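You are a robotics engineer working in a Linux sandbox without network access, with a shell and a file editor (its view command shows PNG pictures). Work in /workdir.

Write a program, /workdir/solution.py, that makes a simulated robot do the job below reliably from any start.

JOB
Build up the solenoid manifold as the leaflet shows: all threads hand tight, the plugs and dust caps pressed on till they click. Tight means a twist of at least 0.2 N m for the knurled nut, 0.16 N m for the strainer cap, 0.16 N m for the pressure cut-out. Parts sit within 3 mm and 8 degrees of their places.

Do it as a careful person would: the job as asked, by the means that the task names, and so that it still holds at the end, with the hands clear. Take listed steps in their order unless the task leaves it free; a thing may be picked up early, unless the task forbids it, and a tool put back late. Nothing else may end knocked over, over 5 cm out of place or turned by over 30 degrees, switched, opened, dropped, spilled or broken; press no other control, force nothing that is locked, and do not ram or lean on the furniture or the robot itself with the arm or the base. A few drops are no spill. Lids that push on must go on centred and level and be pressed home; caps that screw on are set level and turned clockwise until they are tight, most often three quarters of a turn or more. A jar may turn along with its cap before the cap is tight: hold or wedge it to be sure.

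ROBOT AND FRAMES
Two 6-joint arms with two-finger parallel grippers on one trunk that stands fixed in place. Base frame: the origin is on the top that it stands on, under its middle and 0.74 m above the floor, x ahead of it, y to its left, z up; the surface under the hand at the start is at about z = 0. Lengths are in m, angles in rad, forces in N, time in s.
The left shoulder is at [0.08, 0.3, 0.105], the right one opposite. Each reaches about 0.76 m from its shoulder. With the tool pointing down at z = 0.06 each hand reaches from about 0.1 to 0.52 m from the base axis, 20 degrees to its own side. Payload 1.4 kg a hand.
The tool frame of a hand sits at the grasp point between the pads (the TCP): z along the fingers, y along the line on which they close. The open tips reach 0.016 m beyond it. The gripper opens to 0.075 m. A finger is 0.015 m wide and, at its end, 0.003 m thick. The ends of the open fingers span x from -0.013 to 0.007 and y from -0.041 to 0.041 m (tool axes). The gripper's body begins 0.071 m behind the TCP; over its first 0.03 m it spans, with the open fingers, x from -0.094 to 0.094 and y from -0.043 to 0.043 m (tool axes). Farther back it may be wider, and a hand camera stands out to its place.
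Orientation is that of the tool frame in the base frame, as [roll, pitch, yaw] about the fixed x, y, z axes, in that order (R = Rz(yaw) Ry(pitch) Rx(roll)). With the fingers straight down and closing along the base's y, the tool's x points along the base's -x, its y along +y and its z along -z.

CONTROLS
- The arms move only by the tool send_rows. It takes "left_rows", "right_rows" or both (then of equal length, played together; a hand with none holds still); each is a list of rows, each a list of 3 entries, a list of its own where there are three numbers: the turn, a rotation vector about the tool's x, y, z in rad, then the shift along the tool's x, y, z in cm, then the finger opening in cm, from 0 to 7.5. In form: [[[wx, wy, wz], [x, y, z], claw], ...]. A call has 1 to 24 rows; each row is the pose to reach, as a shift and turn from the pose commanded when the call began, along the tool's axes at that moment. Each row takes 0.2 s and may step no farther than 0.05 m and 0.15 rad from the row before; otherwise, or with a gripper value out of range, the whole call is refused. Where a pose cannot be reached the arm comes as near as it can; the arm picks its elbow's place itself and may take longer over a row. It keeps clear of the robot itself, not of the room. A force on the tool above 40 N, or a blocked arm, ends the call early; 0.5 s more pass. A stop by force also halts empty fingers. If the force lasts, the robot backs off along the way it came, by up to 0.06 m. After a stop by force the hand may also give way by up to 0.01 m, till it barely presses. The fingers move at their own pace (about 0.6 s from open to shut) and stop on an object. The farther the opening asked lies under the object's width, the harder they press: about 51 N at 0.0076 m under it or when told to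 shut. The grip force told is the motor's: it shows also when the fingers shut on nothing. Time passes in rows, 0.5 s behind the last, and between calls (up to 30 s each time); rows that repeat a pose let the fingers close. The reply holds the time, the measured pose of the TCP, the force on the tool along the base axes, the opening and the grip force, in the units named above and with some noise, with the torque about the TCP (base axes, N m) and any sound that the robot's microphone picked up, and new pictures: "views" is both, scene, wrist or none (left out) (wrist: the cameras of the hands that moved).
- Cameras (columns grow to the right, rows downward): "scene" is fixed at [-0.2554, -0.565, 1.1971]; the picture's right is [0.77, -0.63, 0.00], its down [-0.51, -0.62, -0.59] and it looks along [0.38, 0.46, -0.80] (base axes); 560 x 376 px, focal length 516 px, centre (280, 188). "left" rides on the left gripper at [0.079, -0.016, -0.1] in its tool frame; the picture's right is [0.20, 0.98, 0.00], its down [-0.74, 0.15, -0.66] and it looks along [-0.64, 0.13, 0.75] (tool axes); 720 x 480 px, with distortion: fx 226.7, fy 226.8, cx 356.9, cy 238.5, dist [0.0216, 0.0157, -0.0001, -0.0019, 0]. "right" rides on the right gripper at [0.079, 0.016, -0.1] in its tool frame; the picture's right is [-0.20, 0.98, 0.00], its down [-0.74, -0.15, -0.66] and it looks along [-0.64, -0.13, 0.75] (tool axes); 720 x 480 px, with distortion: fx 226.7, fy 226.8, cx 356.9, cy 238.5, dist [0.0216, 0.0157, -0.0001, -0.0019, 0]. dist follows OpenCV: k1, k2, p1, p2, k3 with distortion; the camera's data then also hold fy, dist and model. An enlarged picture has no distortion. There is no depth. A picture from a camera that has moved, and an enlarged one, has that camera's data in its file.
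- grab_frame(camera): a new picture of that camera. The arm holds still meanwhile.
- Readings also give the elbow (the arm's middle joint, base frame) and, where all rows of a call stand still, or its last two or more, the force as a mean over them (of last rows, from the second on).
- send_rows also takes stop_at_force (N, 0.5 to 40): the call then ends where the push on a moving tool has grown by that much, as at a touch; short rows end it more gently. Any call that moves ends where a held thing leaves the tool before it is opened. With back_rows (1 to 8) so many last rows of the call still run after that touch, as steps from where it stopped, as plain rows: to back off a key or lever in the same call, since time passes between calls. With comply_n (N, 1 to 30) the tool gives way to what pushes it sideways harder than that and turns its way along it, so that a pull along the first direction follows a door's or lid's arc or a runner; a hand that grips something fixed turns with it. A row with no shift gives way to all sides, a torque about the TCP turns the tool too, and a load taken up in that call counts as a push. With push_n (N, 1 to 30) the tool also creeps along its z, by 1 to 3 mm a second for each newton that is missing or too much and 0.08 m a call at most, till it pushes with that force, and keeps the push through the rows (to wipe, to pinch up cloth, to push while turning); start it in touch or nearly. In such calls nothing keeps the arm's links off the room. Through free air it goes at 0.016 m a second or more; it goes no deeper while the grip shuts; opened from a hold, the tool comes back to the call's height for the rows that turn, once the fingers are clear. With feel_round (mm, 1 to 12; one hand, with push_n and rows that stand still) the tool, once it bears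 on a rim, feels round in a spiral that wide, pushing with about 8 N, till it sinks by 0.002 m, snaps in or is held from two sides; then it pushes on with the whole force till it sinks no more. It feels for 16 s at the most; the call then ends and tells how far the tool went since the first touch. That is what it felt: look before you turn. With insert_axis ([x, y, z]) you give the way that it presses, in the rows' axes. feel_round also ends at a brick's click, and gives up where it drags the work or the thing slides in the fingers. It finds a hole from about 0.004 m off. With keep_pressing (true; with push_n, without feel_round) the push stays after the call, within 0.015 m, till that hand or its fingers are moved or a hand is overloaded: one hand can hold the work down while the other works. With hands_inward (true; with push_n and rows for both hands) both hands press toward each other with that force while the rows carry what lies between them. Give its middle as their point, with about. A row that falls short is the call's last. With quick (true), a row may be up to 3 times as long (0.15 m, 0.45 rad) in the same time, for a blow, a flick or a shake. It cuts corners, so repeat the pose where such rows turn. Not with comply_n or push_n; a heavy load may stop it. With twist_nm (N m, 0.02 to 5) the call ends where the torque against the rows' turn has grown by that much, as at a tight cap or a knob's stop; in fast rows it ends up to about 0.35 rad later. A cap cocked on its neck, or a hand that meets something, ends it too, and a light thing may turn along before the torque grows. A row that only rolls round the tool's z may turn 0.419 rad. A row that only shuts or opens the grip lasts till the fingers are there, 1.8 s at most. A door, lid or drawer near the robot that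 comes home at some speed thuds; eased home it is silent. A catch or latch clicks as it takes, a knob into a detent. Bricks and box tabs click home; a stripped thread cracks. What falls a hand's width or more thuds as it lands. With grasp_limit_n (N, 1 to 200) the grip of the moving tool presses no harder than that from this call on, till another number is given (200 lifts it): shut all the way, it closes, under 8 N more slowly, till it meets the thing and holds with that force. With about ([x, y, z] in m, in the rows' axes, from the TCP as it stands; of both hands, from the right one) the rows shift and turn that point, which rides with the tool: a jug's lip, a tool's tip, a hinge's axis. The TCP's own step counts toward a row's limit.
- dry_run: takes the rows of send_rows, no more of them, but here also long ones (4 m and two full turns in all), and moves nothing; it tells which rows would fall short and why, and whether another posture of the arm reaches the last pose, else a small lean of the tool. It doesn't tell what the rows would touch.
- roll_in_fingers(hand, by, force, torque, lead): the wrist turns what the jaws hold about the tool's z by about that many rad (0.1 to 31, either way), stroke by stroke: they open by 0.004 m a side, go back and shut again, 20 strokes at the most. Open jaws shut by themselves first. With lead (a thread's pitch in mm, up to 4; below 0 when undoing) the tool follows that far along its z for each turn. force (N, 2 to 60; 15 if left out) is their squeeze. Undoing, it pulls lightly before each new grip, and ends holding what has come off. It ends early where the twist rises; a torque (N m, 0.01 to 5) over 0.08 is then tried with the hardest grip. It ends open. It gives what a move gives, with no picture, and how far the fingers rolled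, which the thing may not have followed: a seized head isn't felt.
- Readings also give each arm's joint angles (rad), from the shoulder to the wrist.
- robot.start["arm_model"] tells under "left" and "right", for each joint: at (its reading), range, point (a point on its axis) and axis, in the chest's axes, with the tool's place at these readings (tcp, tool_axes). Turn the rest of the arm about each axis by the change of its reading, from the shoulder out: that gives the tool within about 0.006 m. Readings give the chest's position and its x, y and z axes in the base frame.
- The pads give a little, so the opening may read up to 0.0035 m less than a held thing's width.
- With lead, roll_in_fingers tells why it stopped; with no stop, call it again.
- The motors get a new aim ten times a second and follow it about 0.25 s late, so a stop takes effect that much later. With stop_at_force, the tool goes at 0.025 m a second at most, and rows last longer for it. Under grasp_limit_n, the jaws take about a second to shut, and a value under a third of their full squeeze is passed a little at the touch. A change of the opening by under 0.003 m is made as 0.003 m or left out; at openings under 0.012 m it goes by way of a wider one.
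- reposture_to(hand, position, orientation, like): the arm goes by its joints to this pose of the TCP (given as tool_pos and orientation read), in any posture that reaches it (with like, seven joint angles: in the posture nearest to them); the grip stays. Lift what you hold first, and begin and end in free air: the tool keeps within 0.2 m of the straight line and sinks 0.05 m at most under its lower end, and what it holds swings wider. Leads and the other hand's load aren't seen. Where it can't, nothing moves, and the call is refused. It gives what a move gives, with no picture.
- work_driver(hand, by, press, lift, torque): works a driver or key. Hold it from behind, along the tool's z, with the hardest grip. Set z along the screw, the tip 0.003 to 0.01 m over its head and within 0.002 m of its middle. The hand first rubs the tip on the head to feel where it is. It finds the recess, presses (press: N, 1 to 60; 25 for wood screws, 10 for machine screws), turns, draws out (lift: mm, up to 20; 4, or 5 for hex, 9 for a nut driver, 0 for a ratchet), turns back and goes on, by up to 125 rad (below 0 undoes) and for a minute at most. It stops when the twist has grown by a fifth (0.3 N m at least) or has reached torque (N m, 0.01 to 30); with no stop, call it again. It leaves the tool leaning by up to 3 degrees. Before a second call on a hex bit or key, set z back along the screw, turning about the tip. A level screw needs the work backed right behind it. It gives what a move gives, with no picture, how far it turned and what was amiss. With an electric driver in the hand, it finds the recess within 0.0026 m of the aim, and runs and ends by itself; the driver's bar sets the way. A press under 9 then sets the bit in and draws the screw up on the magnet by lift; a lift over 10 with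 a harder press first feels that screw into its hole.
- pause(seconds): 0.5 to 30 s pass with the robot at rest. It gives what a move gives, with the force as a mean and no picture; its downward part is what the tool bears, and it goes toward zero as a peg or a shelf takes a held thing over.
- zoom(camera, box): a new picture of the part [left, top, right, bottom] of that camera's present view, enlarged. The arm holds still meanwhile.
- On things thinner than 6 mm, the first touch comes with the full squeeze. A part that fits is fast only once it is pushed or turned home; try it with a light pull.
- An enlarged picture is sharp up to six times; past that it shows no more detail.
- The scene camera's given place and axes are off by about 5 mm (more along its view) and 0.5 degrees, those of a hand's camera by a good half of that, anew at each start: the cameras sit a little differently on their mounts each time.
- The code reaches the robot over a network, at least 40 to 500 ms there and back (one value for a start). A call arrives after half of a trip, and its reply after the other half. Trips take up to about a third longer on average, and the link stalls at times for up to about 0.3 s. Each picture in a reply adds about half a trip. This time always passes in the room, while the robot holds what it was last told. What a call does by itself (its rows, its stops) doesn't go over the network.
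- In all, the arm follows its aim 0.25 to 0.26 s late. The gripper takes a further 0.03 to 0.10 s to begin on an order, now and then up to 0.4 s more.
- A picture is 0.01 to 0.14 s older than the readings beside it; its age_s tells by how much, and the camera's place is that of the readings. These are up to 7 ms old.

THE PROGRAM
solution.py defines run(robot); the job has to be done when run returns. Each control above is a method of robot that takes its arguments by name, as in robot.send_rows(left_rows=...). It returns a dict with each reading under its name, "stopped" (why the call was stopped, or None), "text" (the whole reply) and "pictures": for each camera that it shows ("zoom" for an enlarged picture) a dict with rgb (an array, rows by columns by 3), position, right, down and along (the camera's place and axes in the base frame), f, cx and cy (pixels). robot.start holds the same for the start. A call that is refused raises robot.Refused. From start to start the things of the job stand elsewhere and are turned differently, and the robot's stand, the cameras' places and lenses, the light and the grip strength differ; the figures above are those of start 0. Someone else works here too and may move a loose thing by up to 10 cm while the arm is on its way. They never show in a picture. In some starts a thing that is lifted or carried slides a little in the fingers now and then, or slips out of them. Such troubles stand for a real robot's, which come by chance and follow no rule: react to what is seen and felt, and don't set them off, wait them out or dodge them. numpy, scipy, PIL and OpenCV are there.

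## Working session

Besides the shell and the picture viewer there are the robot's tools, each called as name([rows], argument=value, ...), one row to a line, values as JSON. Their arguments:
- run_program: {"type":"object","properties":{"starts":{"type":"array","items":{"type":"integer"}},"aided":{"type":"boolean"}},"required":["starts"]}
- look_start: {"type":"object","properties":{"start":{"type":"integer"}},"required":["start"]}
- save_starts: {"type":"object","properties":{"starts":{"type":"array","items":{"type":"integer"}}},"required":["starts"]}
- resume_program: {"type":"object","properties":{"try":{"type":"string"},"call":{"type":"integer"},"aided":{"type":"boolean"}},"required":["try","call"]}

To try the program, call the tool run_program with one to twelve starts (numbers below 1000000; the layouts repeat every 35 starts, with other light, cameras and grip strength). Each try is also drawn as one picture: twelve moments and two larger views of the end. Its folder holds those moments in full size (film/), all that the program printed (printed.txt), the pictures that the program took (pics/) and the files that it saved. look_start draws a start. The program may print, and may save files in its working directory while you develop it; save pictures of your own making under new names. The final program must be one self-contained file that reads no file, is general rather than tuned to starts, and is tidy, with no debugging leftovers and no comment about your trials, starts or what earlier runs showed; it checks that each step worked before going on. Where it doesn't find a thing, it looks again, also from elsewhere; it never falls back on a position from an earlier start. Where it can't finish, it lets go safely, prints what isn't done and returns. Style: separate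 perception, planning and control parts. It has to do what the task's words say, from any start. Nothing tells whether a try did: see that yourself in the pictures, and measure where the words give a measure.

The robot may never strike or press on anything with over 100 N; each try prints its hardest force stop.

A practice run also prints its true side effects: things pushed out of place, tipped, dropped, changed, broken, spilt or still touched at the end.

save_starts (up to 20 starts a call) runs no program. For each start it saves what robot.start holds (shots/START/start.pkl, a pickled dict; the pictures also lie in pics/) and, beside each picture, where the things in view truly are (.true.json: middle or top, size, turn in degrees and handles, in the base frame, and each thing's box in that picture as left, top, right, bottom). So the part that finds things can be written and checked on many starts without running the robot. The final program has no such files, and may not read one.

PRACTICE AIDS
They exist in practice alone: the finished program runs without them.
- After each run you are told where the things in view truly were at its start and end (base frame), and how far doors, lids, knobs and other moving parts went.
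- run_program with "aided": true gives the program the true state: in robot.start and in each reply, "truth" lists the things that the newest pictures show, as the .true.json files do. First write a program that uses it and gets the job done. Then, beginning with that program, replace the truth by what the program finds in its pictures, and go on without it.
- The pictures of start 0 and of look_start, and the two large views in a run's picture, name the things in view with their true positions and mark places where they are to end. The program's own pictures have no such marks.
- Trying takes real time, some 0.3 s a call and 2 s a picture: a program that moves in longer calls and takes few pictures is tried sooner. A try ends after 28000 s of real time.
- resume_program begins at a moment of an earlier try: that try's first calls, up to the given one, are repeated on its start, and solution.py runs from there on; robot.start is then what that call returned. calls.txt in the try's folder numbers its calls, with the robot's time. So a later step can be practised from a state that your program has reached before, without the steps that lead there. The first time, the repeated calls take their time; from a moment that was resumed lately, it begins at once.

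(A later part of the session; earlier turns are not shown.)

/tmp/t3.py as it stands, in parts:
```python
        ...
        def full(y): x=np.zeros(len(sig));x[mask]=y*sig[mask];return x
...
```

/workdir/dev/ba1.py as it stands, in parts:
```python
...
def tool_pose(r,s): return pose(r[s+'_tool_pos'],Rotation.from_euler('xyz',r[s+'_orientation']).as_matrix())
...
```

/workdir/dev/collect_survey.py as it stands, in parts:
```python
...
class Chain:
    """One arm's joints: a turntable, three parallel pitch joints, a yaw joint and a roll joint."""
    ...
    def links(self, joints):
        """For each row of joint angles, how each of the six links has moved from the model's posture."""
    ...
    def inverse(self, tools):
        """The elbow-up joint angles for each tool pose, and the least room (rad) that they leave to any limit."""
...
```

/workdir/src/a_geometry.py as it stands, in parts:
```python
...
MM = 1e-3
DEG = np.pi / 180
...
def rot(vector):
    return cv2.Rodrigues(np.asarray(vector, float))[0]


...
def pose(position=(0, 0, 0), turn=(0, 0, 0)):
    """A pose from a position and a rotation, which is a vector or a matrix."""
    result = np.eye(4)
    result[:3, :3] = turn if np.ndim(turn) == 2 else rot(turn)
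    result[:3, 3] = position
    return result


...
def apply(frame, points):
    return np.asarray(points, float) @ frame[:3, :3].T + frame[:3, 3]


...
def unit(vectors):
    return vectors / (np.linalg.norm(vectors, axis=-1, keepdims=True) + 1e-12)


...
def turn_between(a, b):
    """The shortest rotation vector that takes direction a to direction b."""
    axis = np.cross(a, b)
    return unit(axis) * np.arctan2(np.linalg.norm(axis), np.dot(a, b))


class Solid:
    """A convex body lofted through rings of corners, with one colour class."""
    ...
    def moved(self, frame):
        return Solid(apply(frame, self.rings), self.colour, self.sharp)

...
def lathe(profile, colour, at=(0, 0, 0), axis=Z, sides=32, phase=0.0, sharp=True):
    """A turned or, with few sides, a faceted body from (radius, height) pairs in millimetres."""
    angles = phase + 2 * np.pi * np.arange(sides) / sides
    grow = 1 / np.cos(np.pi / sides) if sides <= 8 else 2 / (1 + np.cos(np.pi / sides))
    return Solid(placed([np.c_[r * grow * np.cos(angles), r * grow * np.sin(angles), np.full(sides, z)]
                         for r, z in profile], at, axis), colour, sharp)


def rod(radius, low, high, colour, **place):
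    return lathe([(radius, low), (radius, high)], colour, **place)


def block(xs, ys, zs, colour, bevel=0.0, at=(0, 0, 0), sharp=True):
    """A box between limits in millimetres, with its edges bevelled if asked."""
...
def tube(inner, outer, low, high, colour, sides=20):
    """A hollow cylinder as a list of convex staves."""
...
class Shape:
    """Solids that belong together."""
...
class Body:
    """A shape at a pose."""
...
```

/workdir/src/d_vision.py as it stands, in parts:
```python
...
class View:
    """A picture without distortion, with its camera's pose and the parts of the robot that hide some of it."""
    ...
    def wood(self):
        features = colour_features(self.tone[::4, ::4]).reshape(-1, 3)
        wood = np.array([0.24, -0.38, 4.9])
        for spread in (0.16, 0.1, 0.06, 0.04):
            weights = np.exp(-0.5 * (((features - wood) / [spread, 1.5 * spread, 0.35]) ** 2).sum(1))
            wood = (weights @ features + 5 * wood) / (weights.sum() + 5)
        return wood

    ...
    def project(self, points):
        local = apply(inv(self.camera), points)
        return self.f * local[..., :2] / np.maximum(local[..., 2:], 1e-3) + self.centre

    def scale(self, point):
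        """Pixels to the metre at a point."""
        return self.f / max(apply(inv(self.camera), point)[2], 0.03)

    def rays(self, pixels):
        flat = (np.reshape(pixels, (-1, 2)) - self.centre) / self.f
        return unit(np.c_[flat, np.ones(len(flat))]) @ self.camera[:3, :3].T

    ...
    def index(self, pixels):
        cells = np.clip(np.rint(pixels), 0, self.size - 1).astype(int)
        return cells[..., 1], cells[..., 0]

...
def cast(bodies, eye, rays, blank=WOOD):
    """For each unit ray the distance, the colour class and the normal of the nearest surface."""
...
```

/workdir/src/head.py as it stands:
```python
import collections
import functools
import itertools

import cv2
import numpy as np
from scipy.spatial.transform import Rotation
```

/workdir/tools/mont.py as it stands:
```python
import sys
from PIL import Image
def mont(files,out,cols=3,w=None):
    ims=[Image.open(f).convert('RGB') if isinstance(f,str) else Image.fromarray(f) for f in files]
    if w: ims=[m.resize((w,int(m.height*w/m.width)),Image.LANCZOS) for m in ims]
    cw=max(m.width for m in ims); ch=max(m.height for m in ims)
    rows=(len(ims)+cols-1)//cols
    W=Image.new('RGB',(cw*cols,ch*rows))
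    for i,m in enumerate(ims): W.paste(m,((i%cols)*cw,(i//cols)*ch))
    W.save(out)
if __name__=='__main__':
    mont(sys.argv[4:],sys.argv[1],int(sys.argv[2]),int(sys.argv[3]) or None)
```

```bash
cd /workdir; cat > src/b_models.py <<'E'
# =====================================================================================================================
# Models: the parts, the fixtures and the robot, with sizes in millimetres
# =====================================================================================================================

WOOD, DARK, LIGHT, STEEL, BRASS, COPPER, RED, GREEN, BLUE, ANY = range(10)

# Share, mean and spread of (log red/green, log blue/green, log brightness), relative to the bench's wood.
COLOUR_MODES = {
    WOOD: [(1, (0, 0, -0.05), (0.04, 0.06, 0.25))],
    DARK: [(1, (-0.18, 0.33, -1.0), (0.1, 0.12, 0.35))],
    LIGHT: [(1, (-0.22, 0.35, 0.2), (0.06, 0.1, 0.3))],
    STEEL: [(1, (-0.08, 0.15, -0.3), (0.1, 0.18, 0.4))],
    BRASS: [(1, (0.08, -0.7, -0.4), (0.15, 0.3, 0.45))],
    COPPER: [(1, (0.45, -0.2, -0.3), (0.2, 0.2, 0.4))],
    RED: [(1, (1.0, 0.35, -0.6), (0.25, 0.12, 0.4))],
    GREEN: [(1, (-1, 0, -0.7), (0.3, 0.15, 0.5))],
    BLUE: [(1, (-0.7, 1.0, -0.4), (0.2, 0.2, 0.5))],
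}

TOOL_DOWN = np.diag([-1.0, 1.0, -1.0])
TIP = 16 * MM
WIDEST = 75 * MM

Grip = collections.namedtuple("Grip", "spins width height depth")


class Kind:
    """A kind of part, standing on its origin: its looks, its hull, the sides it can rest on and its grasps.

    A grip closes across the part's upright axis at a height, with the finger tips a depth beyond that point."""

    def __init__(self, name, solids, hull, ups, grips, squeeze, turned=True, reversible=False):
        self.name, self.shape, self.hull, self.squeeze = name, Shape(solids), Shape(hull), squeeze
        self.turned, self.reversible = turned, reversible
        self.height = self.hull.corners[:, 2].max()
        self.colours = sorted({solid.colour for solid in solids} - {ANY})
        turns = [rot(np.pi * X if up[2] < 0 else turn_between(up, Z)) for up in ups]
        self.rests = [pose(-(self.hull.corners @ turn[2]).min() * Z - (turn @ self.hull.middle) * (1, 1, 0), turn)
                      for turn in turns]
        pitches = sorted({*range(-180, 180, 15), *(side * p for side in (-1, 1) for p in (7, 38, 52, 128, 142))})
        grasps = [(pose(grip.height * MM * Z, rot(spin * DEG * Z) @ rot(pitch * DEG * Y) @ TOOL_DOWN)
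                   @ pose((grip.depth * MM - TIP) * Z), grip.width * MM, rank)
                  for rank, grip in enumerate(grips) for spin in grip.spins for pitch in pitches]
        self.grasps, self.widths, self.ranks = (np.array(column) for column in zip(*grasps))


def coil_solids(colour):
    walls = [((-13.3, -11), (-10.3, 10.3)), ((11, 13.3), (-10.3, 10.3)), ((-13.3, 13.3), (8.1, 10.3)),
             ((-13.3, 13.3), (-10.3, -8.1))]
    return [block((-19, 19), (-19, 19), (0, 40), colour), rod(12.6, 39, 40.05, LIGHT), rod(7.1, 39, 40.1, ANY),
            block((-14.3, 14.3), (-19.05, 0), (25.5, 36), LIGHT), block((-13.4, 13.4), (-52, -19), (0.4, 10.4), colour),
            *[block(xs, ys, (10.4, 20.8), DARK, at=(0, -39, 0)) for xs, ys in walls]]


def coil_kind(name, colour):
    hull = [block((-19, 19), (-19, 19), (0, 40), ANY), block((-13.4, 13.4), (-52, -19), (0.4, 20.8), ANY)]
    return Kind(name, coil_solids(colour), hull, [Z, X, -X, -Y, -Z],
                [Grip((90, 270), 38, 26, 8), Grip((0, 180), 38, 31, 6)], 30, turned=False)


def dust_cap_kind(name, colour):
    return Kind(name, [lathe([(10.8, 0), (10.8, 13.9), (9.9, 16)], colour)], [rod(10.8, 0, 16, ANY, sides=12)],
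                [Z, X, -Z], [Grip(ALL_ROUND, 21.6, 9, 5)], 15)


ALL_ROUND = range(0, 360, 15)
RING = Kind("seal ring", tube(7.3, 11.6, 0, 7.5, DARK), [rod(11.6, 0, 7.5, ANY, sides=12)], [Z, X],
            [Grip(ALL_ROUND, 23, 4, 2.5)], 5, reversible=True)
NUT = Kind("knurled nut", [lathe([(12.3, 0), (13.6, 2), (13.6, 14.5), (12.6, 16)], BRASS), rod(6, -0.05, 16.05, ANY)],
           [rod(13.5, 0, 16, ANY, sides=12)], [Z, X], [Grip(ALL_ROUND, 27, 9, 5)], 25, reversible=True)
STRAINER_CAP = Kind("strainer cap", [lathe([(17.75, 0), (17.75, 24.7), (15.9, 27)], BRASS), rod(13, -0.05, 1, ANY)],
                    [rod(17.75, 0, 27, ANY, sides=12)], [Z, X, -Z], [Grip(ALL_ROUND, 35.5, 17, 7)], 25)
STRAINER = Kind("mesh strainer", [rod(9.85, 0, 41.9, STEEL), rod(10, 41.9, 48, STEEL), rod(10, 48, 48.02, LIGHT),
                                  rod(7.6, 47, 48.05, DARK)],
                [rod(10, 0, 48, ANY, sides=12)], [Z, X], [Grip(ALL_ROUND, 20, 39, 6), Grip(ALL_ROUND, 20, 30, 5)], 10)
CUT_OUT = Kind("pressure cut-out",
               [rod(8.6, 0, 10.3, BRASS, sharp=False), lathe([(10.8, 10.3), (13.2, 11.9), (13.2, 18.6)], STEEL),
                rod(13.5, 18.6, 22.5, RED), lathe([(14, 22.5), (14, 43.5), (12.2, 45)], LIGHT), rod(7.7, 45, 46, DARK)],
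               [rod(9, 0, 10.3, ANY, sides=12), rod(13.2, 10.3, 46, ANY, sides=12)], [X, Z, -Z],
               [Grip(ALL_ROUND, 26.5, 32, 6)], 25)
PLUG = Kind("coil plug",
            [block((-9.3, 9.3), (-6.85, 6.85), (0, 9.3), DARK), block((-12.5, 12.5), (-12.5, 12.5), (9.3, 36), LIGHT, 2.5),
             rod(7.4, 12.5, 18.5, LIGHT, at=(0, 0, 22.9), axis=-Y, sides=6),
             lathe([(6.75, 18.5), (6.75, 25.2), (5.8, 25.9)], DARK, at=(0, 0, 22.9), axis=-Y)],
            [block((-9.3, 9.3), (-6.85, 6.85), (0, 9.3), ANY), block((-12.5, 12.5), (-12.5, 12.5), (9.3, 36), ANY),
             rod(7.4, 12.5, 25.9, ANY, at=(0, 0, 22.9), axis=-Y, sides=8)], [X, -X, Z, -Y, -Z],
            [Grip((90, 270), 25, 25, 6), Grip((0, 180), 38.4, 22.9, 6)], 30, turned=False)
RED_CAP, BLUE_CAP = dust_cap_kind("red dust cap", RED), dust_cap_kind("blue dust cap", BLUE)
BLUE_COIL, GREEN_COIL = coil_kind("blue coil", BLUE), coil_kind("green coil", GREEN)
RED_COIL = coil_kind("red coil", RED)

POSTS = (-72, 0, 72)
HOUSING, NIPPLE, STUB = -148, 148, 61.9


def manifold_solids():
    """The manifold about the bench under its middle post; x runs from the housing to the nipple, y to the back."""
    solids = [block((-184, 184), (-29.1, 84.1), (0, 8), DARK), rod(7, HOUSING, NIPPLE, COPPER, at=(0, 0, 28.6), axis=X),
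              block((-45.3, 45.3), (-24.9, -12.3), (8, 8.1), LIGHT)]
    for x in POSTS:
        at, branch = (x, 0, 0), (x, 0, 28.6)
        solids += [block((-17, 17), (-16, 16), (15.5, 40), BRASS, 3, at=at),
                   rod(13.7, 40, 48.1, BRASS, at=at, sides=6, phase=np.pi / 6), rod(7, 48.1, 94.3, STEEL, at=at),
                   lathe([(5.8, 94.3), (5.8, 103), (5.2, 105.4)], STEEL, at=at),
                   block((-13.25, 13.25), (19.8, 22.7), (35.4, 71.2), STEEL, at=at),
                   rod(5.75, 0, 65.75, COPPER, at=branch, axis=Y), rod(6.7, 65.75, 77.2, BRASS, at=branch, axis=Y)]
    housing, nipple = (HOUSING, 0, 0), (NIPPLE, 0, 0)
    solids += [rod(14.55, 8, 72.7, BRASS, at=housing), rod(12.8, 72.7, 85.7, BRASS, at=housing),
               rod(10.7, 84.7, 85.75, ANY, at=housing), rod(11.2, 17.3, 44, BRASS, at=nipple, sides=6),
               rod(4, 44, 56.7, COPPER, at=nipple), rod(7.1, 56.7, 62.7, BRASS, at=nipple, sides=6),
               lathe([(5.4, 62.7), (5.4, 71.3), (3.6, 73.7)], BRASS, at=nipple)]
    for x, side, colour in ((HOUSING, -1, RED), (NIPPLE, 1, BLUE)):
        solids += [rod(7.4, 0, STUB - 8, COPPER, at=(x, 0, 28.6), axis=Y), rod(7.4, 36.6, 65.1, COPPER, at=(x, STUB, 0)),
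                   rod(6.5, 64.1, 65.15, ANY, at=(x, STUB, 0)),
                   rod(7.4, -8, 8, COPPER, at=(x, STUB - 5, 33.6), axis=unit(Y + Z), sharp=False),
                   block((x - 14.2, x + 14.2), (47.1, 77), (8, 8.1), colour),
                   block((-7.4, 7.4), (-14.2, 14.2), (8, 34.5), COPPER, at=(110 * side, 0, 0)),
                   *[rod(4.7, 8, 13, STEEL, at=(110 * side, y, 0), sides=6) for y in (-17.1, 70.4)]]
    return solids


MANIFOLD = Shape(manifold_solids())

# What stands at a fixed place beside the manifold: the plug holder, the cans, the rail, and the floor round the bench.
HOLDER = Shape([block((-95, 95), (-22, 22), (0, 13), WOOD, at=(319, -26, 0)),
                *[block((-14.5, 14.5), (-13, 13), (13, 21), WOOD, at=(319 + x, -26, 0)) for x in (-64, 0, 64)]])
BACKGROUND = Shape([rod(50, 0, 260, ANY, at=(-505, 323, 0), sides=8), rod(50, 0, 260, ANY, at=(-610, 332, 0), sides=8),
                    block((-1500, 1500), (385, 1500), (0, 60), ANY), block((-1500, 1500), (440, 1500), (0, 300), ANY)])
FLOOR = Shape([block((-2500, -670), (-1500, 400), (-1, 0), ANY), block((680, 2500), (-1500, 400), (-1, 0), ANY),
               block((-700, 700), (-1500, -295), (-1, 0), ANY)])


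def leaflet_shape(colour, grown=0):
    """The leaning board about the middle of its lower edge, and the foot behind it."""
    board = block((-210 - grown, 210 + grown), (-grown, 3 + grown), (-grown, 297 + grown), colour)
    foot = block((-210 - grown, 210 + grown), (0, 190), (0, 3), ANY, sharp=False)
    return Shape([board.moved(pose(turn=-30 * DEG * X)), foot])


LEAFLET, LEAFLET_HULL = leaflet_shape(LIGHT), leaflet_shape(ANY, 5)


def capsule(start, end, radius):
    """A solid round a line between two points."""
    start, line = np.array(start, float), np.subtract(end, start)
    length = np.linalg.norm(line)
    return lathe([(0.6 * radius, -radius), (radius, -0.4 * radius), (radius, length + 0.4 * radius),
                  (0.6 * radius, length + radius)], ANY, at=start, axis=line / length, sides=10)


def beads(start, end, radius):
    """Spheres (x, y, z, radius in metres) along a line between two points."""
    count = 2 + int(np.linalg.norm(np.subtract(end, start)) / max(1.1 * radius, 5))
    return np.c_[np.linspace(start, end, count), np.full(count, radius)] * MM


MAST = Shape([rod(58, 0, 50, ANY, sides=12), capsule((0, 0, 40), (0, 0, 75), 45), capsule((-8, 0, 77), (-177, 0, 545), 27),
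              capsule((-177, 0, 545), (-180, 0, 680), 34), capsule((-137, -45, 675), (-137, 45, 675), 45)])
PEDESTAL = Shape([rod(52, 0, 135, ANY, sides=12)])
FOOT_PLATE = Shape([block((-42, 42), (-104, 104), (0, 2), ANY)])

# Capsules on each moving link, in the upright posture and about the turntable's axis.
LIMBS = {1: [((20, 0, 105), (20, 0, 369), 40), ((20, -12, 369), (20, 12, 369), 46)],
         2: [((20, 0, 369), (-40, 0, 420), 46), ((-40, 0, 420), (-40, 0, 614), 38)],
         3: [((-40, -12, 614), (-40, 12, 614), 38), ((-60, 0, 630), (-95, 0, 688), 36)],
         4: [((-40, 0, 680), (-40, 0, 740), 33)]}
LIMB_SHAPES = {link: Shape([capsule(*limb) for limb in limbs]) for link, limbs in LIMBS.items()}

# A finger in the tool's frame, level by level: z, its back's x, and its inner and outer y beyond half the opening.
FINGER = [(15.8, -4.4, 0, 2.7), (2.6, -15.9, 0, 5.3), (-10.3, -26.9, 0.7, 7.2), (-35.6, -51, 2.4, 17.9),
          (-52.4, -75, 4.1, 25.7)]
FINGER_FRONT = 6.3
PALM = Shape([block((-100, 8), (-66, 66), (-90, -50), ANY)])


@functools.lru_cache(64)
def finger_shape(gap):
    """Both fingers at an opening in millimetres."""
    solids = []
    for side in (-1, 1):
        rings = np.array([[(x, side * (gap / 2 + y), z) for x, y in
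                           ((FINGER_FRONT, inner), (FINGER_FRONT, outer), (back, outer), (back, inner))]
                          for z, back, inner, outer in FINGER]) * MM
        solids += [Solid(rings[k:k + 2], DARK) for k in range(len(rings) - 1)]
    return Shape(solids)


@functools.lru_cache(64)
def hand_beads(gap, camera_y):
    """Spheres that fill the gripper and its camera in the tool's frame, at an opening in millimetres."""
    levels = np.array(FINGER[::-1])
    spheres = []
    for z in (14.4, 10.5, 6, 1, -5, -12, -20, -29, -39, -50):
        back, inner, outer = (np.interp(z, levels[:, 0], levels[:, k]) for k in (1, 2, 3))
        radius, back = (outer - inner) / 2, back - 2.5
        for y in (gap / 2 + inner + radius) * np.array([-1, 1]):
            spheres.append(beads((FINGER_FRONT + 1 - radius, y, z), (back + radius, y, z), radius))
    spheres += [beads((-85, y, -76), (-8, y, -76), 16) for y in (-28, 0, 28)]
    spheres += [beads((-92, -36, z), (-92, 36, z), 8) for z in (-62, -100)]
    spheres += [beads((-44, 0, -95), (-44, 0, -125), 31), beads((-10, camera_y, -100), (70, camera_y, -112), 9),
                beads((83, camera_y, -108), (85, camera_y, -114), 18)]
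    return np.concatenate(spheres)
E
cat > dev/lib2.py <<'E'
import sys,pickle,time,json,glob,os
sys.path.insert(0,'/workdir/tools')
from mont import mont
for _f in ['src/head.py']+sorted(glob.glob('src/[a-z]_*.py',root_dir='/workdir')): exec(compile(open('/workdir/'+_f).read(),_f,'exec'))
exec(open('/workdir/dev/ba1.py').read())
E
cat > /tmp/a.py <<'E'
import time;t=time.time()
exec(open('/workdir/dev/lib2.py').read());print(time.time()-t)
print(len(hand_beads(40,16)),[len(k.grasps) for k in (RING,PLUG,STRAINER)])
MF=pickle.load(open('dev/manifolds.pkl','rb'))
ims=[]
for s in (0,7):
  st,L=pickle.load(open('runs/008_start%d/log.pkl'%s,'rb'))
  print([l['name'] for l in L])
  for tag in 'AB':
    W=np.zeros((376*3,560*3,3),np.uint8)
    for l in L:
        if l['name'][0]!=tag or len(l['name'])!=2: continue
        v=View(l['pic']);k=int(l['name'][1]);im=v.rgb.copy()
        B=[Body(MAST,np.eye(4))]
        for sd in('left','right'):
            c=Chain(st['arm_model'][sd],np.array([0,0,.105]));q=c.inverse(tool_pose(l['read'],sd))[0];lk=c.links(q)[0];b=pose([*c.base,0])
            B+=[Body(PEDESTAL,b),Body(FOOT_PLATE,b)]+[Body(sh,lk[i]@b) for i,sh in LIMB_SHAPES.items()]
            hb=hand_beads(75,16 if sd=='right' else -16);P=apply(lk[5]@c.tool,hb[:,:3])
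            for p,r in zip(P,hb[:,3]): cv2.circle(im,tuple(int(a) for a in v.project(p)),int(r*v.scale(p)),(255,255,0),1)
        px=np.stack(np.meshgrid(np.arange(0,im.shape[1],2),np.arange(0,im.shape[0],2)),-1)
        m=(cast(B,v.eye,v.rays(px))[0]<8).reshape(px.shape[:2]).astype(np.uint8);m=cv2.resize(m,im.shape[1::-1])
        im[cv2.dilate(m,np.ones((3,3)))>m]=(0,255,255)
        W[k//3*376:k//3*376+376,k%3*560:k%3*560+560]=cv2.resize(im,(560,376))
    ims.append(W)
mont(ims,'/tmp/m1.png',2,900)
E
python3 /tmp/a.py
```

```text
1.2200500965118408
180 [816, 136, 1632]
['A0', 'A1', 'A2', 'A3', 'A4', 'A5', 'A6', 'A7', 'A8', 'B0', 'B1', 'B2', 'B3', 'B4', 'B5', 'B6', 'B7', 'B8', 'ml0', 'ml1', 'ml2', 'ml3', 'ml4', 'ml5', 'ml6', 'ml7', 'ml8', 'ml9', 'mr0', 'mr1', 'mr2', 'mr3', 'mr4', 'mr5']
['A0', 'A1', 'A2', 'A3', 'A4', 'A5', 'A6', 'A7', 'A8', 'B0', 'B1', 'B2', 'B3', 'B4', 'B5', 'B6', 'B7', 'B8', 'ml0', 'ml1', 'mr0', 'mr1', 'mr2', 'mr3', 'mr4', 'mr5', 'mr6', 'mr7', 'mr8', 'mr9']
```

View /tmp/m1.png

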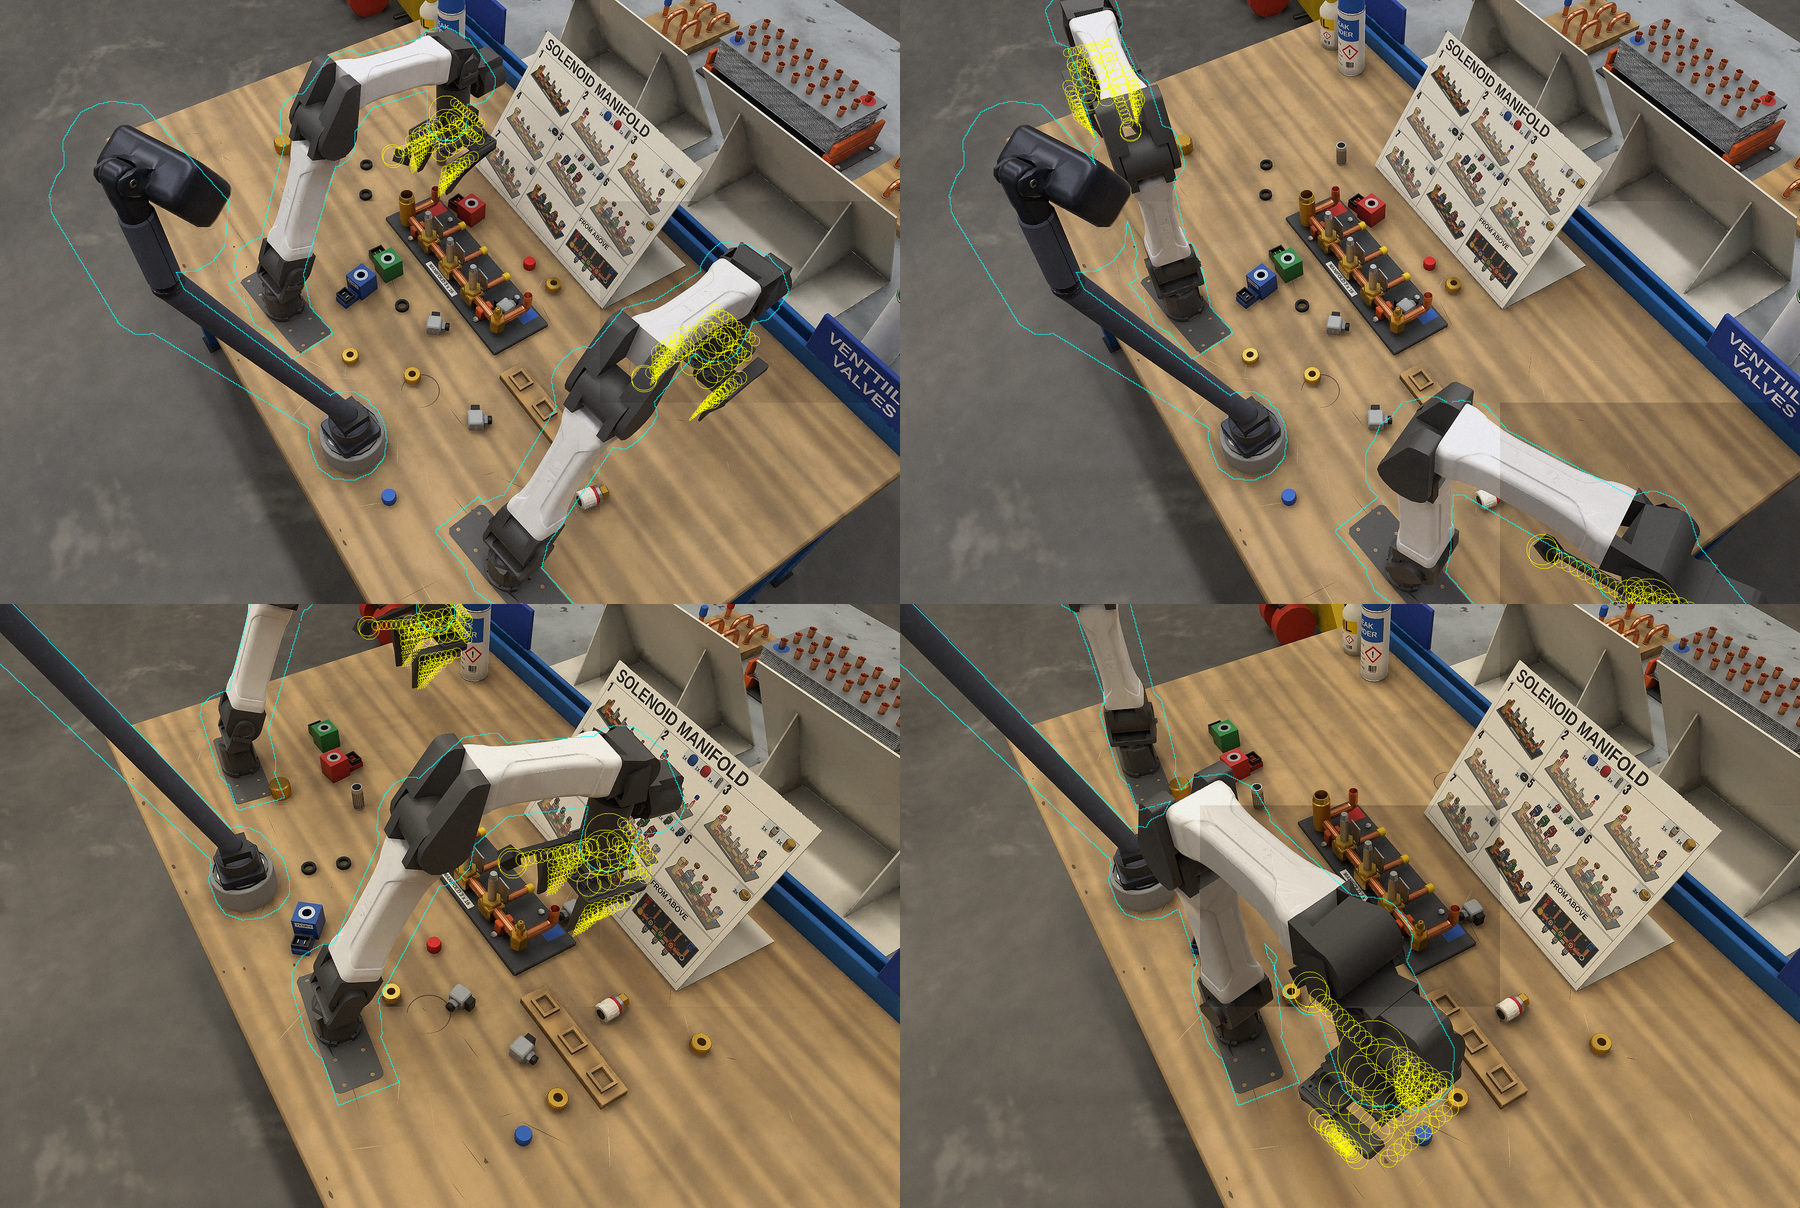

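```bash
cd /workdir; cat > /tmp/a.py <<'E'
exec(open('/workdir/dev/lib2.py').read())
v=View(pickle.load(open('shots/0/start.pkl','rb'))['pictures']['scene'])
for p in [(165,285),(345,410),(133,185),(175,175),(140,215)]:
    r=v.rays(np.array(p)/900*560)[0];print(p,v.eye-r*v.eye[1]/r[1])
MAST = Shape([rod(56, 0, 45, ANY, sides=12), capsule((0, 0, 40), (0, 0, 65), 40), capsule((0, 0, 77), (-140, 0, 520), 22),
              capsule((-140, 0, 520), (-140, 0, 660), 28), capsule((-105, -38, 655), (-105, 38, 655), 36)])
ims=[]
for s in (0,1,3,5,6,8,11,13,15):
    v=View(pickle.load(open('shots/%d/start.pkl'%s,'rb'))['pictures']['scene']);im=v.rgb.copy()
    px=np.stack(np.meshgrid(np.arange(0,im.shape[1]),np.arange(0,im.shape[0])),-1)
    m=(cast([Body(MAST,np.eye(4))],v.eye,v.rays(px))[0]<8).reshape(px.shape[:2]).astype(np.uint8)
    im[cv2.dilate(m,np.ones((3,3)))>m]=(0,255,255);ims.append(im)
mont(ims,'/tmp/m1.png',3)
E
python3 /tmp/a.py
```

```text
(165, 285) [-0.1564  0.      0.5464]
(345, 410) [0.0062 0.     0.1073]
(133, 185) [-0.1463  0.      0.6798]
(175, 175) [-0.1093  0.      0.6685]
(140, 215) [-0.1511  0.      0.6449]
```

View /tmp/m1.png

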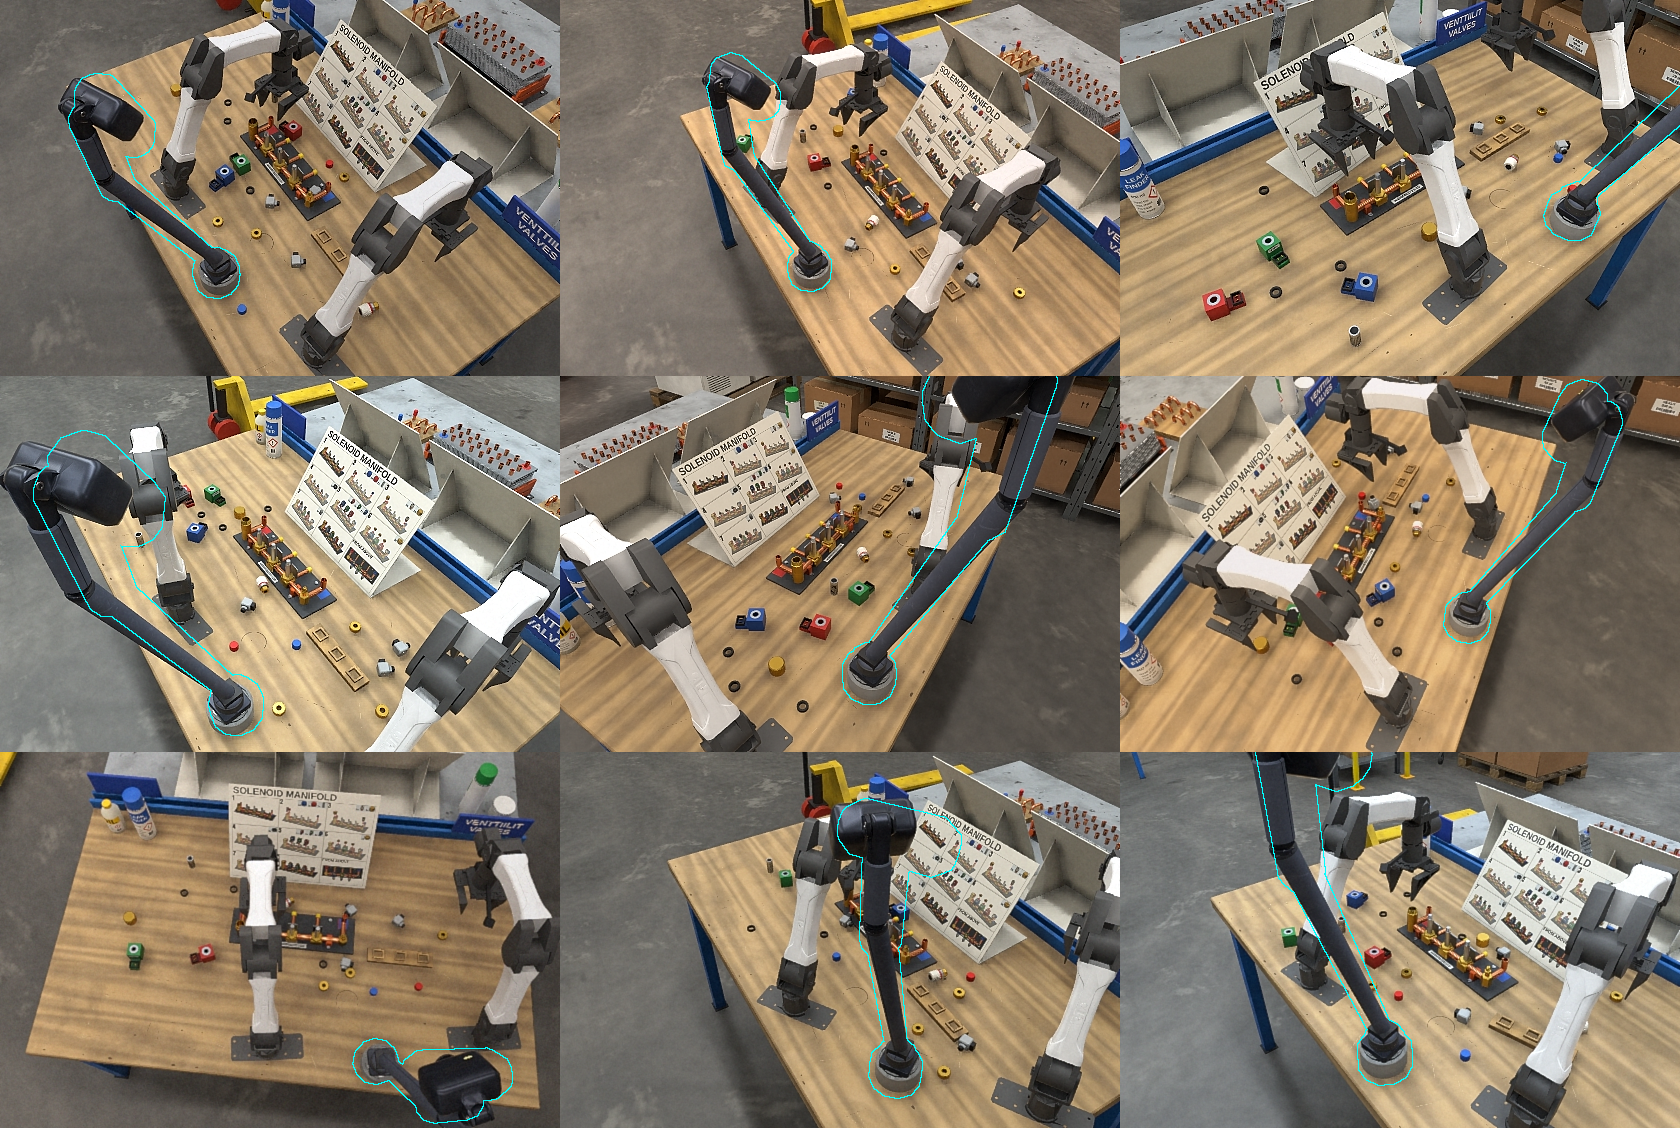

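```bash
cd /workdir; python3 - <<'E'
import re
s=open('src/b_models.py').read()
a=s.index('MAST = ');b=s.index('PEDESTAL')
s=s[:a]+'''MAST = Shape([rod(57, 0, 45, ANY, sides=12), capsule((0, 0, 40), (0, 0, 65), 41), capsule((-2, 0, 77), (-158, 0, 535), 24),
              capsule((-158, 0, 535), (-157, 0, 675), 30), capsule((-122, -38, 665), (-122, 38, 665), 38)])
'''+s[b:]
s=s.replace('rod(52, 0, 135, ANY, sides=12)','rod(47, 0, 130, ANY, sides=12)')
open('src/b_models.py','w').write(s)
import pickle,numpy as np
st=pickle.load(open('shots/0/start.pkl','rb'))
for k in st:
    if k.startswith('left'): print(k,repr(st[k]))
p=st['pictures']['left'];print({k:repr(v) for k,v in p.items() if k!='rgb'})
E
grep -v "^$" runs/011_start9/calls.txt | head -5 | cut -c1-300; cat runs/011_start9/solution.py | sed -n '/^def run/,$p' | head -50
```

```text
left_tool_pos [0.3962, 0.2963, 0.1165]
left_orientation [-3.136, -0.017, 3.14]
left_contact_force [-0.2, -0.7, 0.4]
left_torque [0.01, -0.03, 0.0]
left_grip_width 0.075
left_finger_force 0.2
left_joint angles [0.009, 0.438, 0.0, 1.325, 1.395, 1.566, 0.007]
left_elbow [0.1919, 0.299, 0.3441]
{'position': 'array([0.3191, 0.2807, 0.2169])', 'right': 'array([-0.2007,  0.9797, -0.0021])', 'down': 'array([0.7488, 0.1548, 0.6445])', 'along': 'array([ 0.6317,  0.1278, -0.7646])', 'f': '226.7', 'cx': '356.9', 'cy': '238.5', 'fy': '226.8', 'dist': 'array([ 0.0216,  0.0157, -0.0001, -0.0019,  0.    ])', 'model': "'radial'", 'age_s': '0.023'}
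1 1.4 s send_rows
2 3.1 s send_rows
3 4.1 s send_rows
4 5.2 s send_rows
5 6.3 s send_rows
def run(robot):
    rng=np.random.default_rng(1);out=[]
    def say(*a): out.append(' '.join(str(x) for x in a))
    f=lambda d:' '.join('%5.1f'%a for a in np.r_[d[:3]*1000,d[3:]/DEG])
    h=H(robot,'left');R=lambda:tool_pose(h.last,h.s);Q=lambda T:h.c.inverse(T)[0][0]
    h.joint(np.array([h.q()[0],-0.1,1.6,1.3,1.57,0]))
    for p,yaw,tilt in (((.25,.42,.135),.3,0),((.3,.12,.15),-1.2,.15),((.18,.5,.14),1.5,0)):
        T=pose(p,down(yaw,tilt));h.go(T);say('arrive',f(difference(R(),T)),'dq',((Q(R())-Q(h.cmd))*1000).round(1))
        for k in range(3):
            h.play([nudged(h.cmd,difference(T,R()))]);say(' plain',f(difference(R(),T)))
        for w in (1,.5):
          T=shifted(T,[.003,-.002,0])
          sg=np.sign(Q(shifted(T,[0,0,-.005]))-Q(T)+1e-7);W=np.array([.016,.016,.02,.04,.04,.04])*w
          for k in range(3):
            C=nudged(h.cmd,difference(T,R()));q=Q(C)
            h.play(list(h.c.forward(np.array([q-sg*W,q-sg*W,q-sg*W*.5,q]))),hold=0);say(' wiggle',w,f(difference(R(),T)),'dq',((Q(R())-Q(h.cmd))*1000*sg).round(1))
          for k in range(1,3):
            h.play([shifted(h.cmd,[0,0,-.002]),shifted(h.cmd,[0,0,-.004])],hold=0);say(' down',f(difference(R(),shifted(T,[0,0,-.004*k]))),h.last['left_contact_force'])
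          h.play([shifted(h.cmd,[0,0,.008])])
    for j in range(6):
        q0=h.q();r=[]
        for a in (-.04,-.02,-.015,-.01,-.005,0,.005,.01):
            q=q0.copy();q[j]+=a*(1 if j<3 else 2);h.play([h.c.forward(q)],hold=0);r.append((Q(R())[j]-q[j])*1000)
        say('joint',j,np.round(r,1))
    open('out.txt','w').write('\n'.join(out))
```

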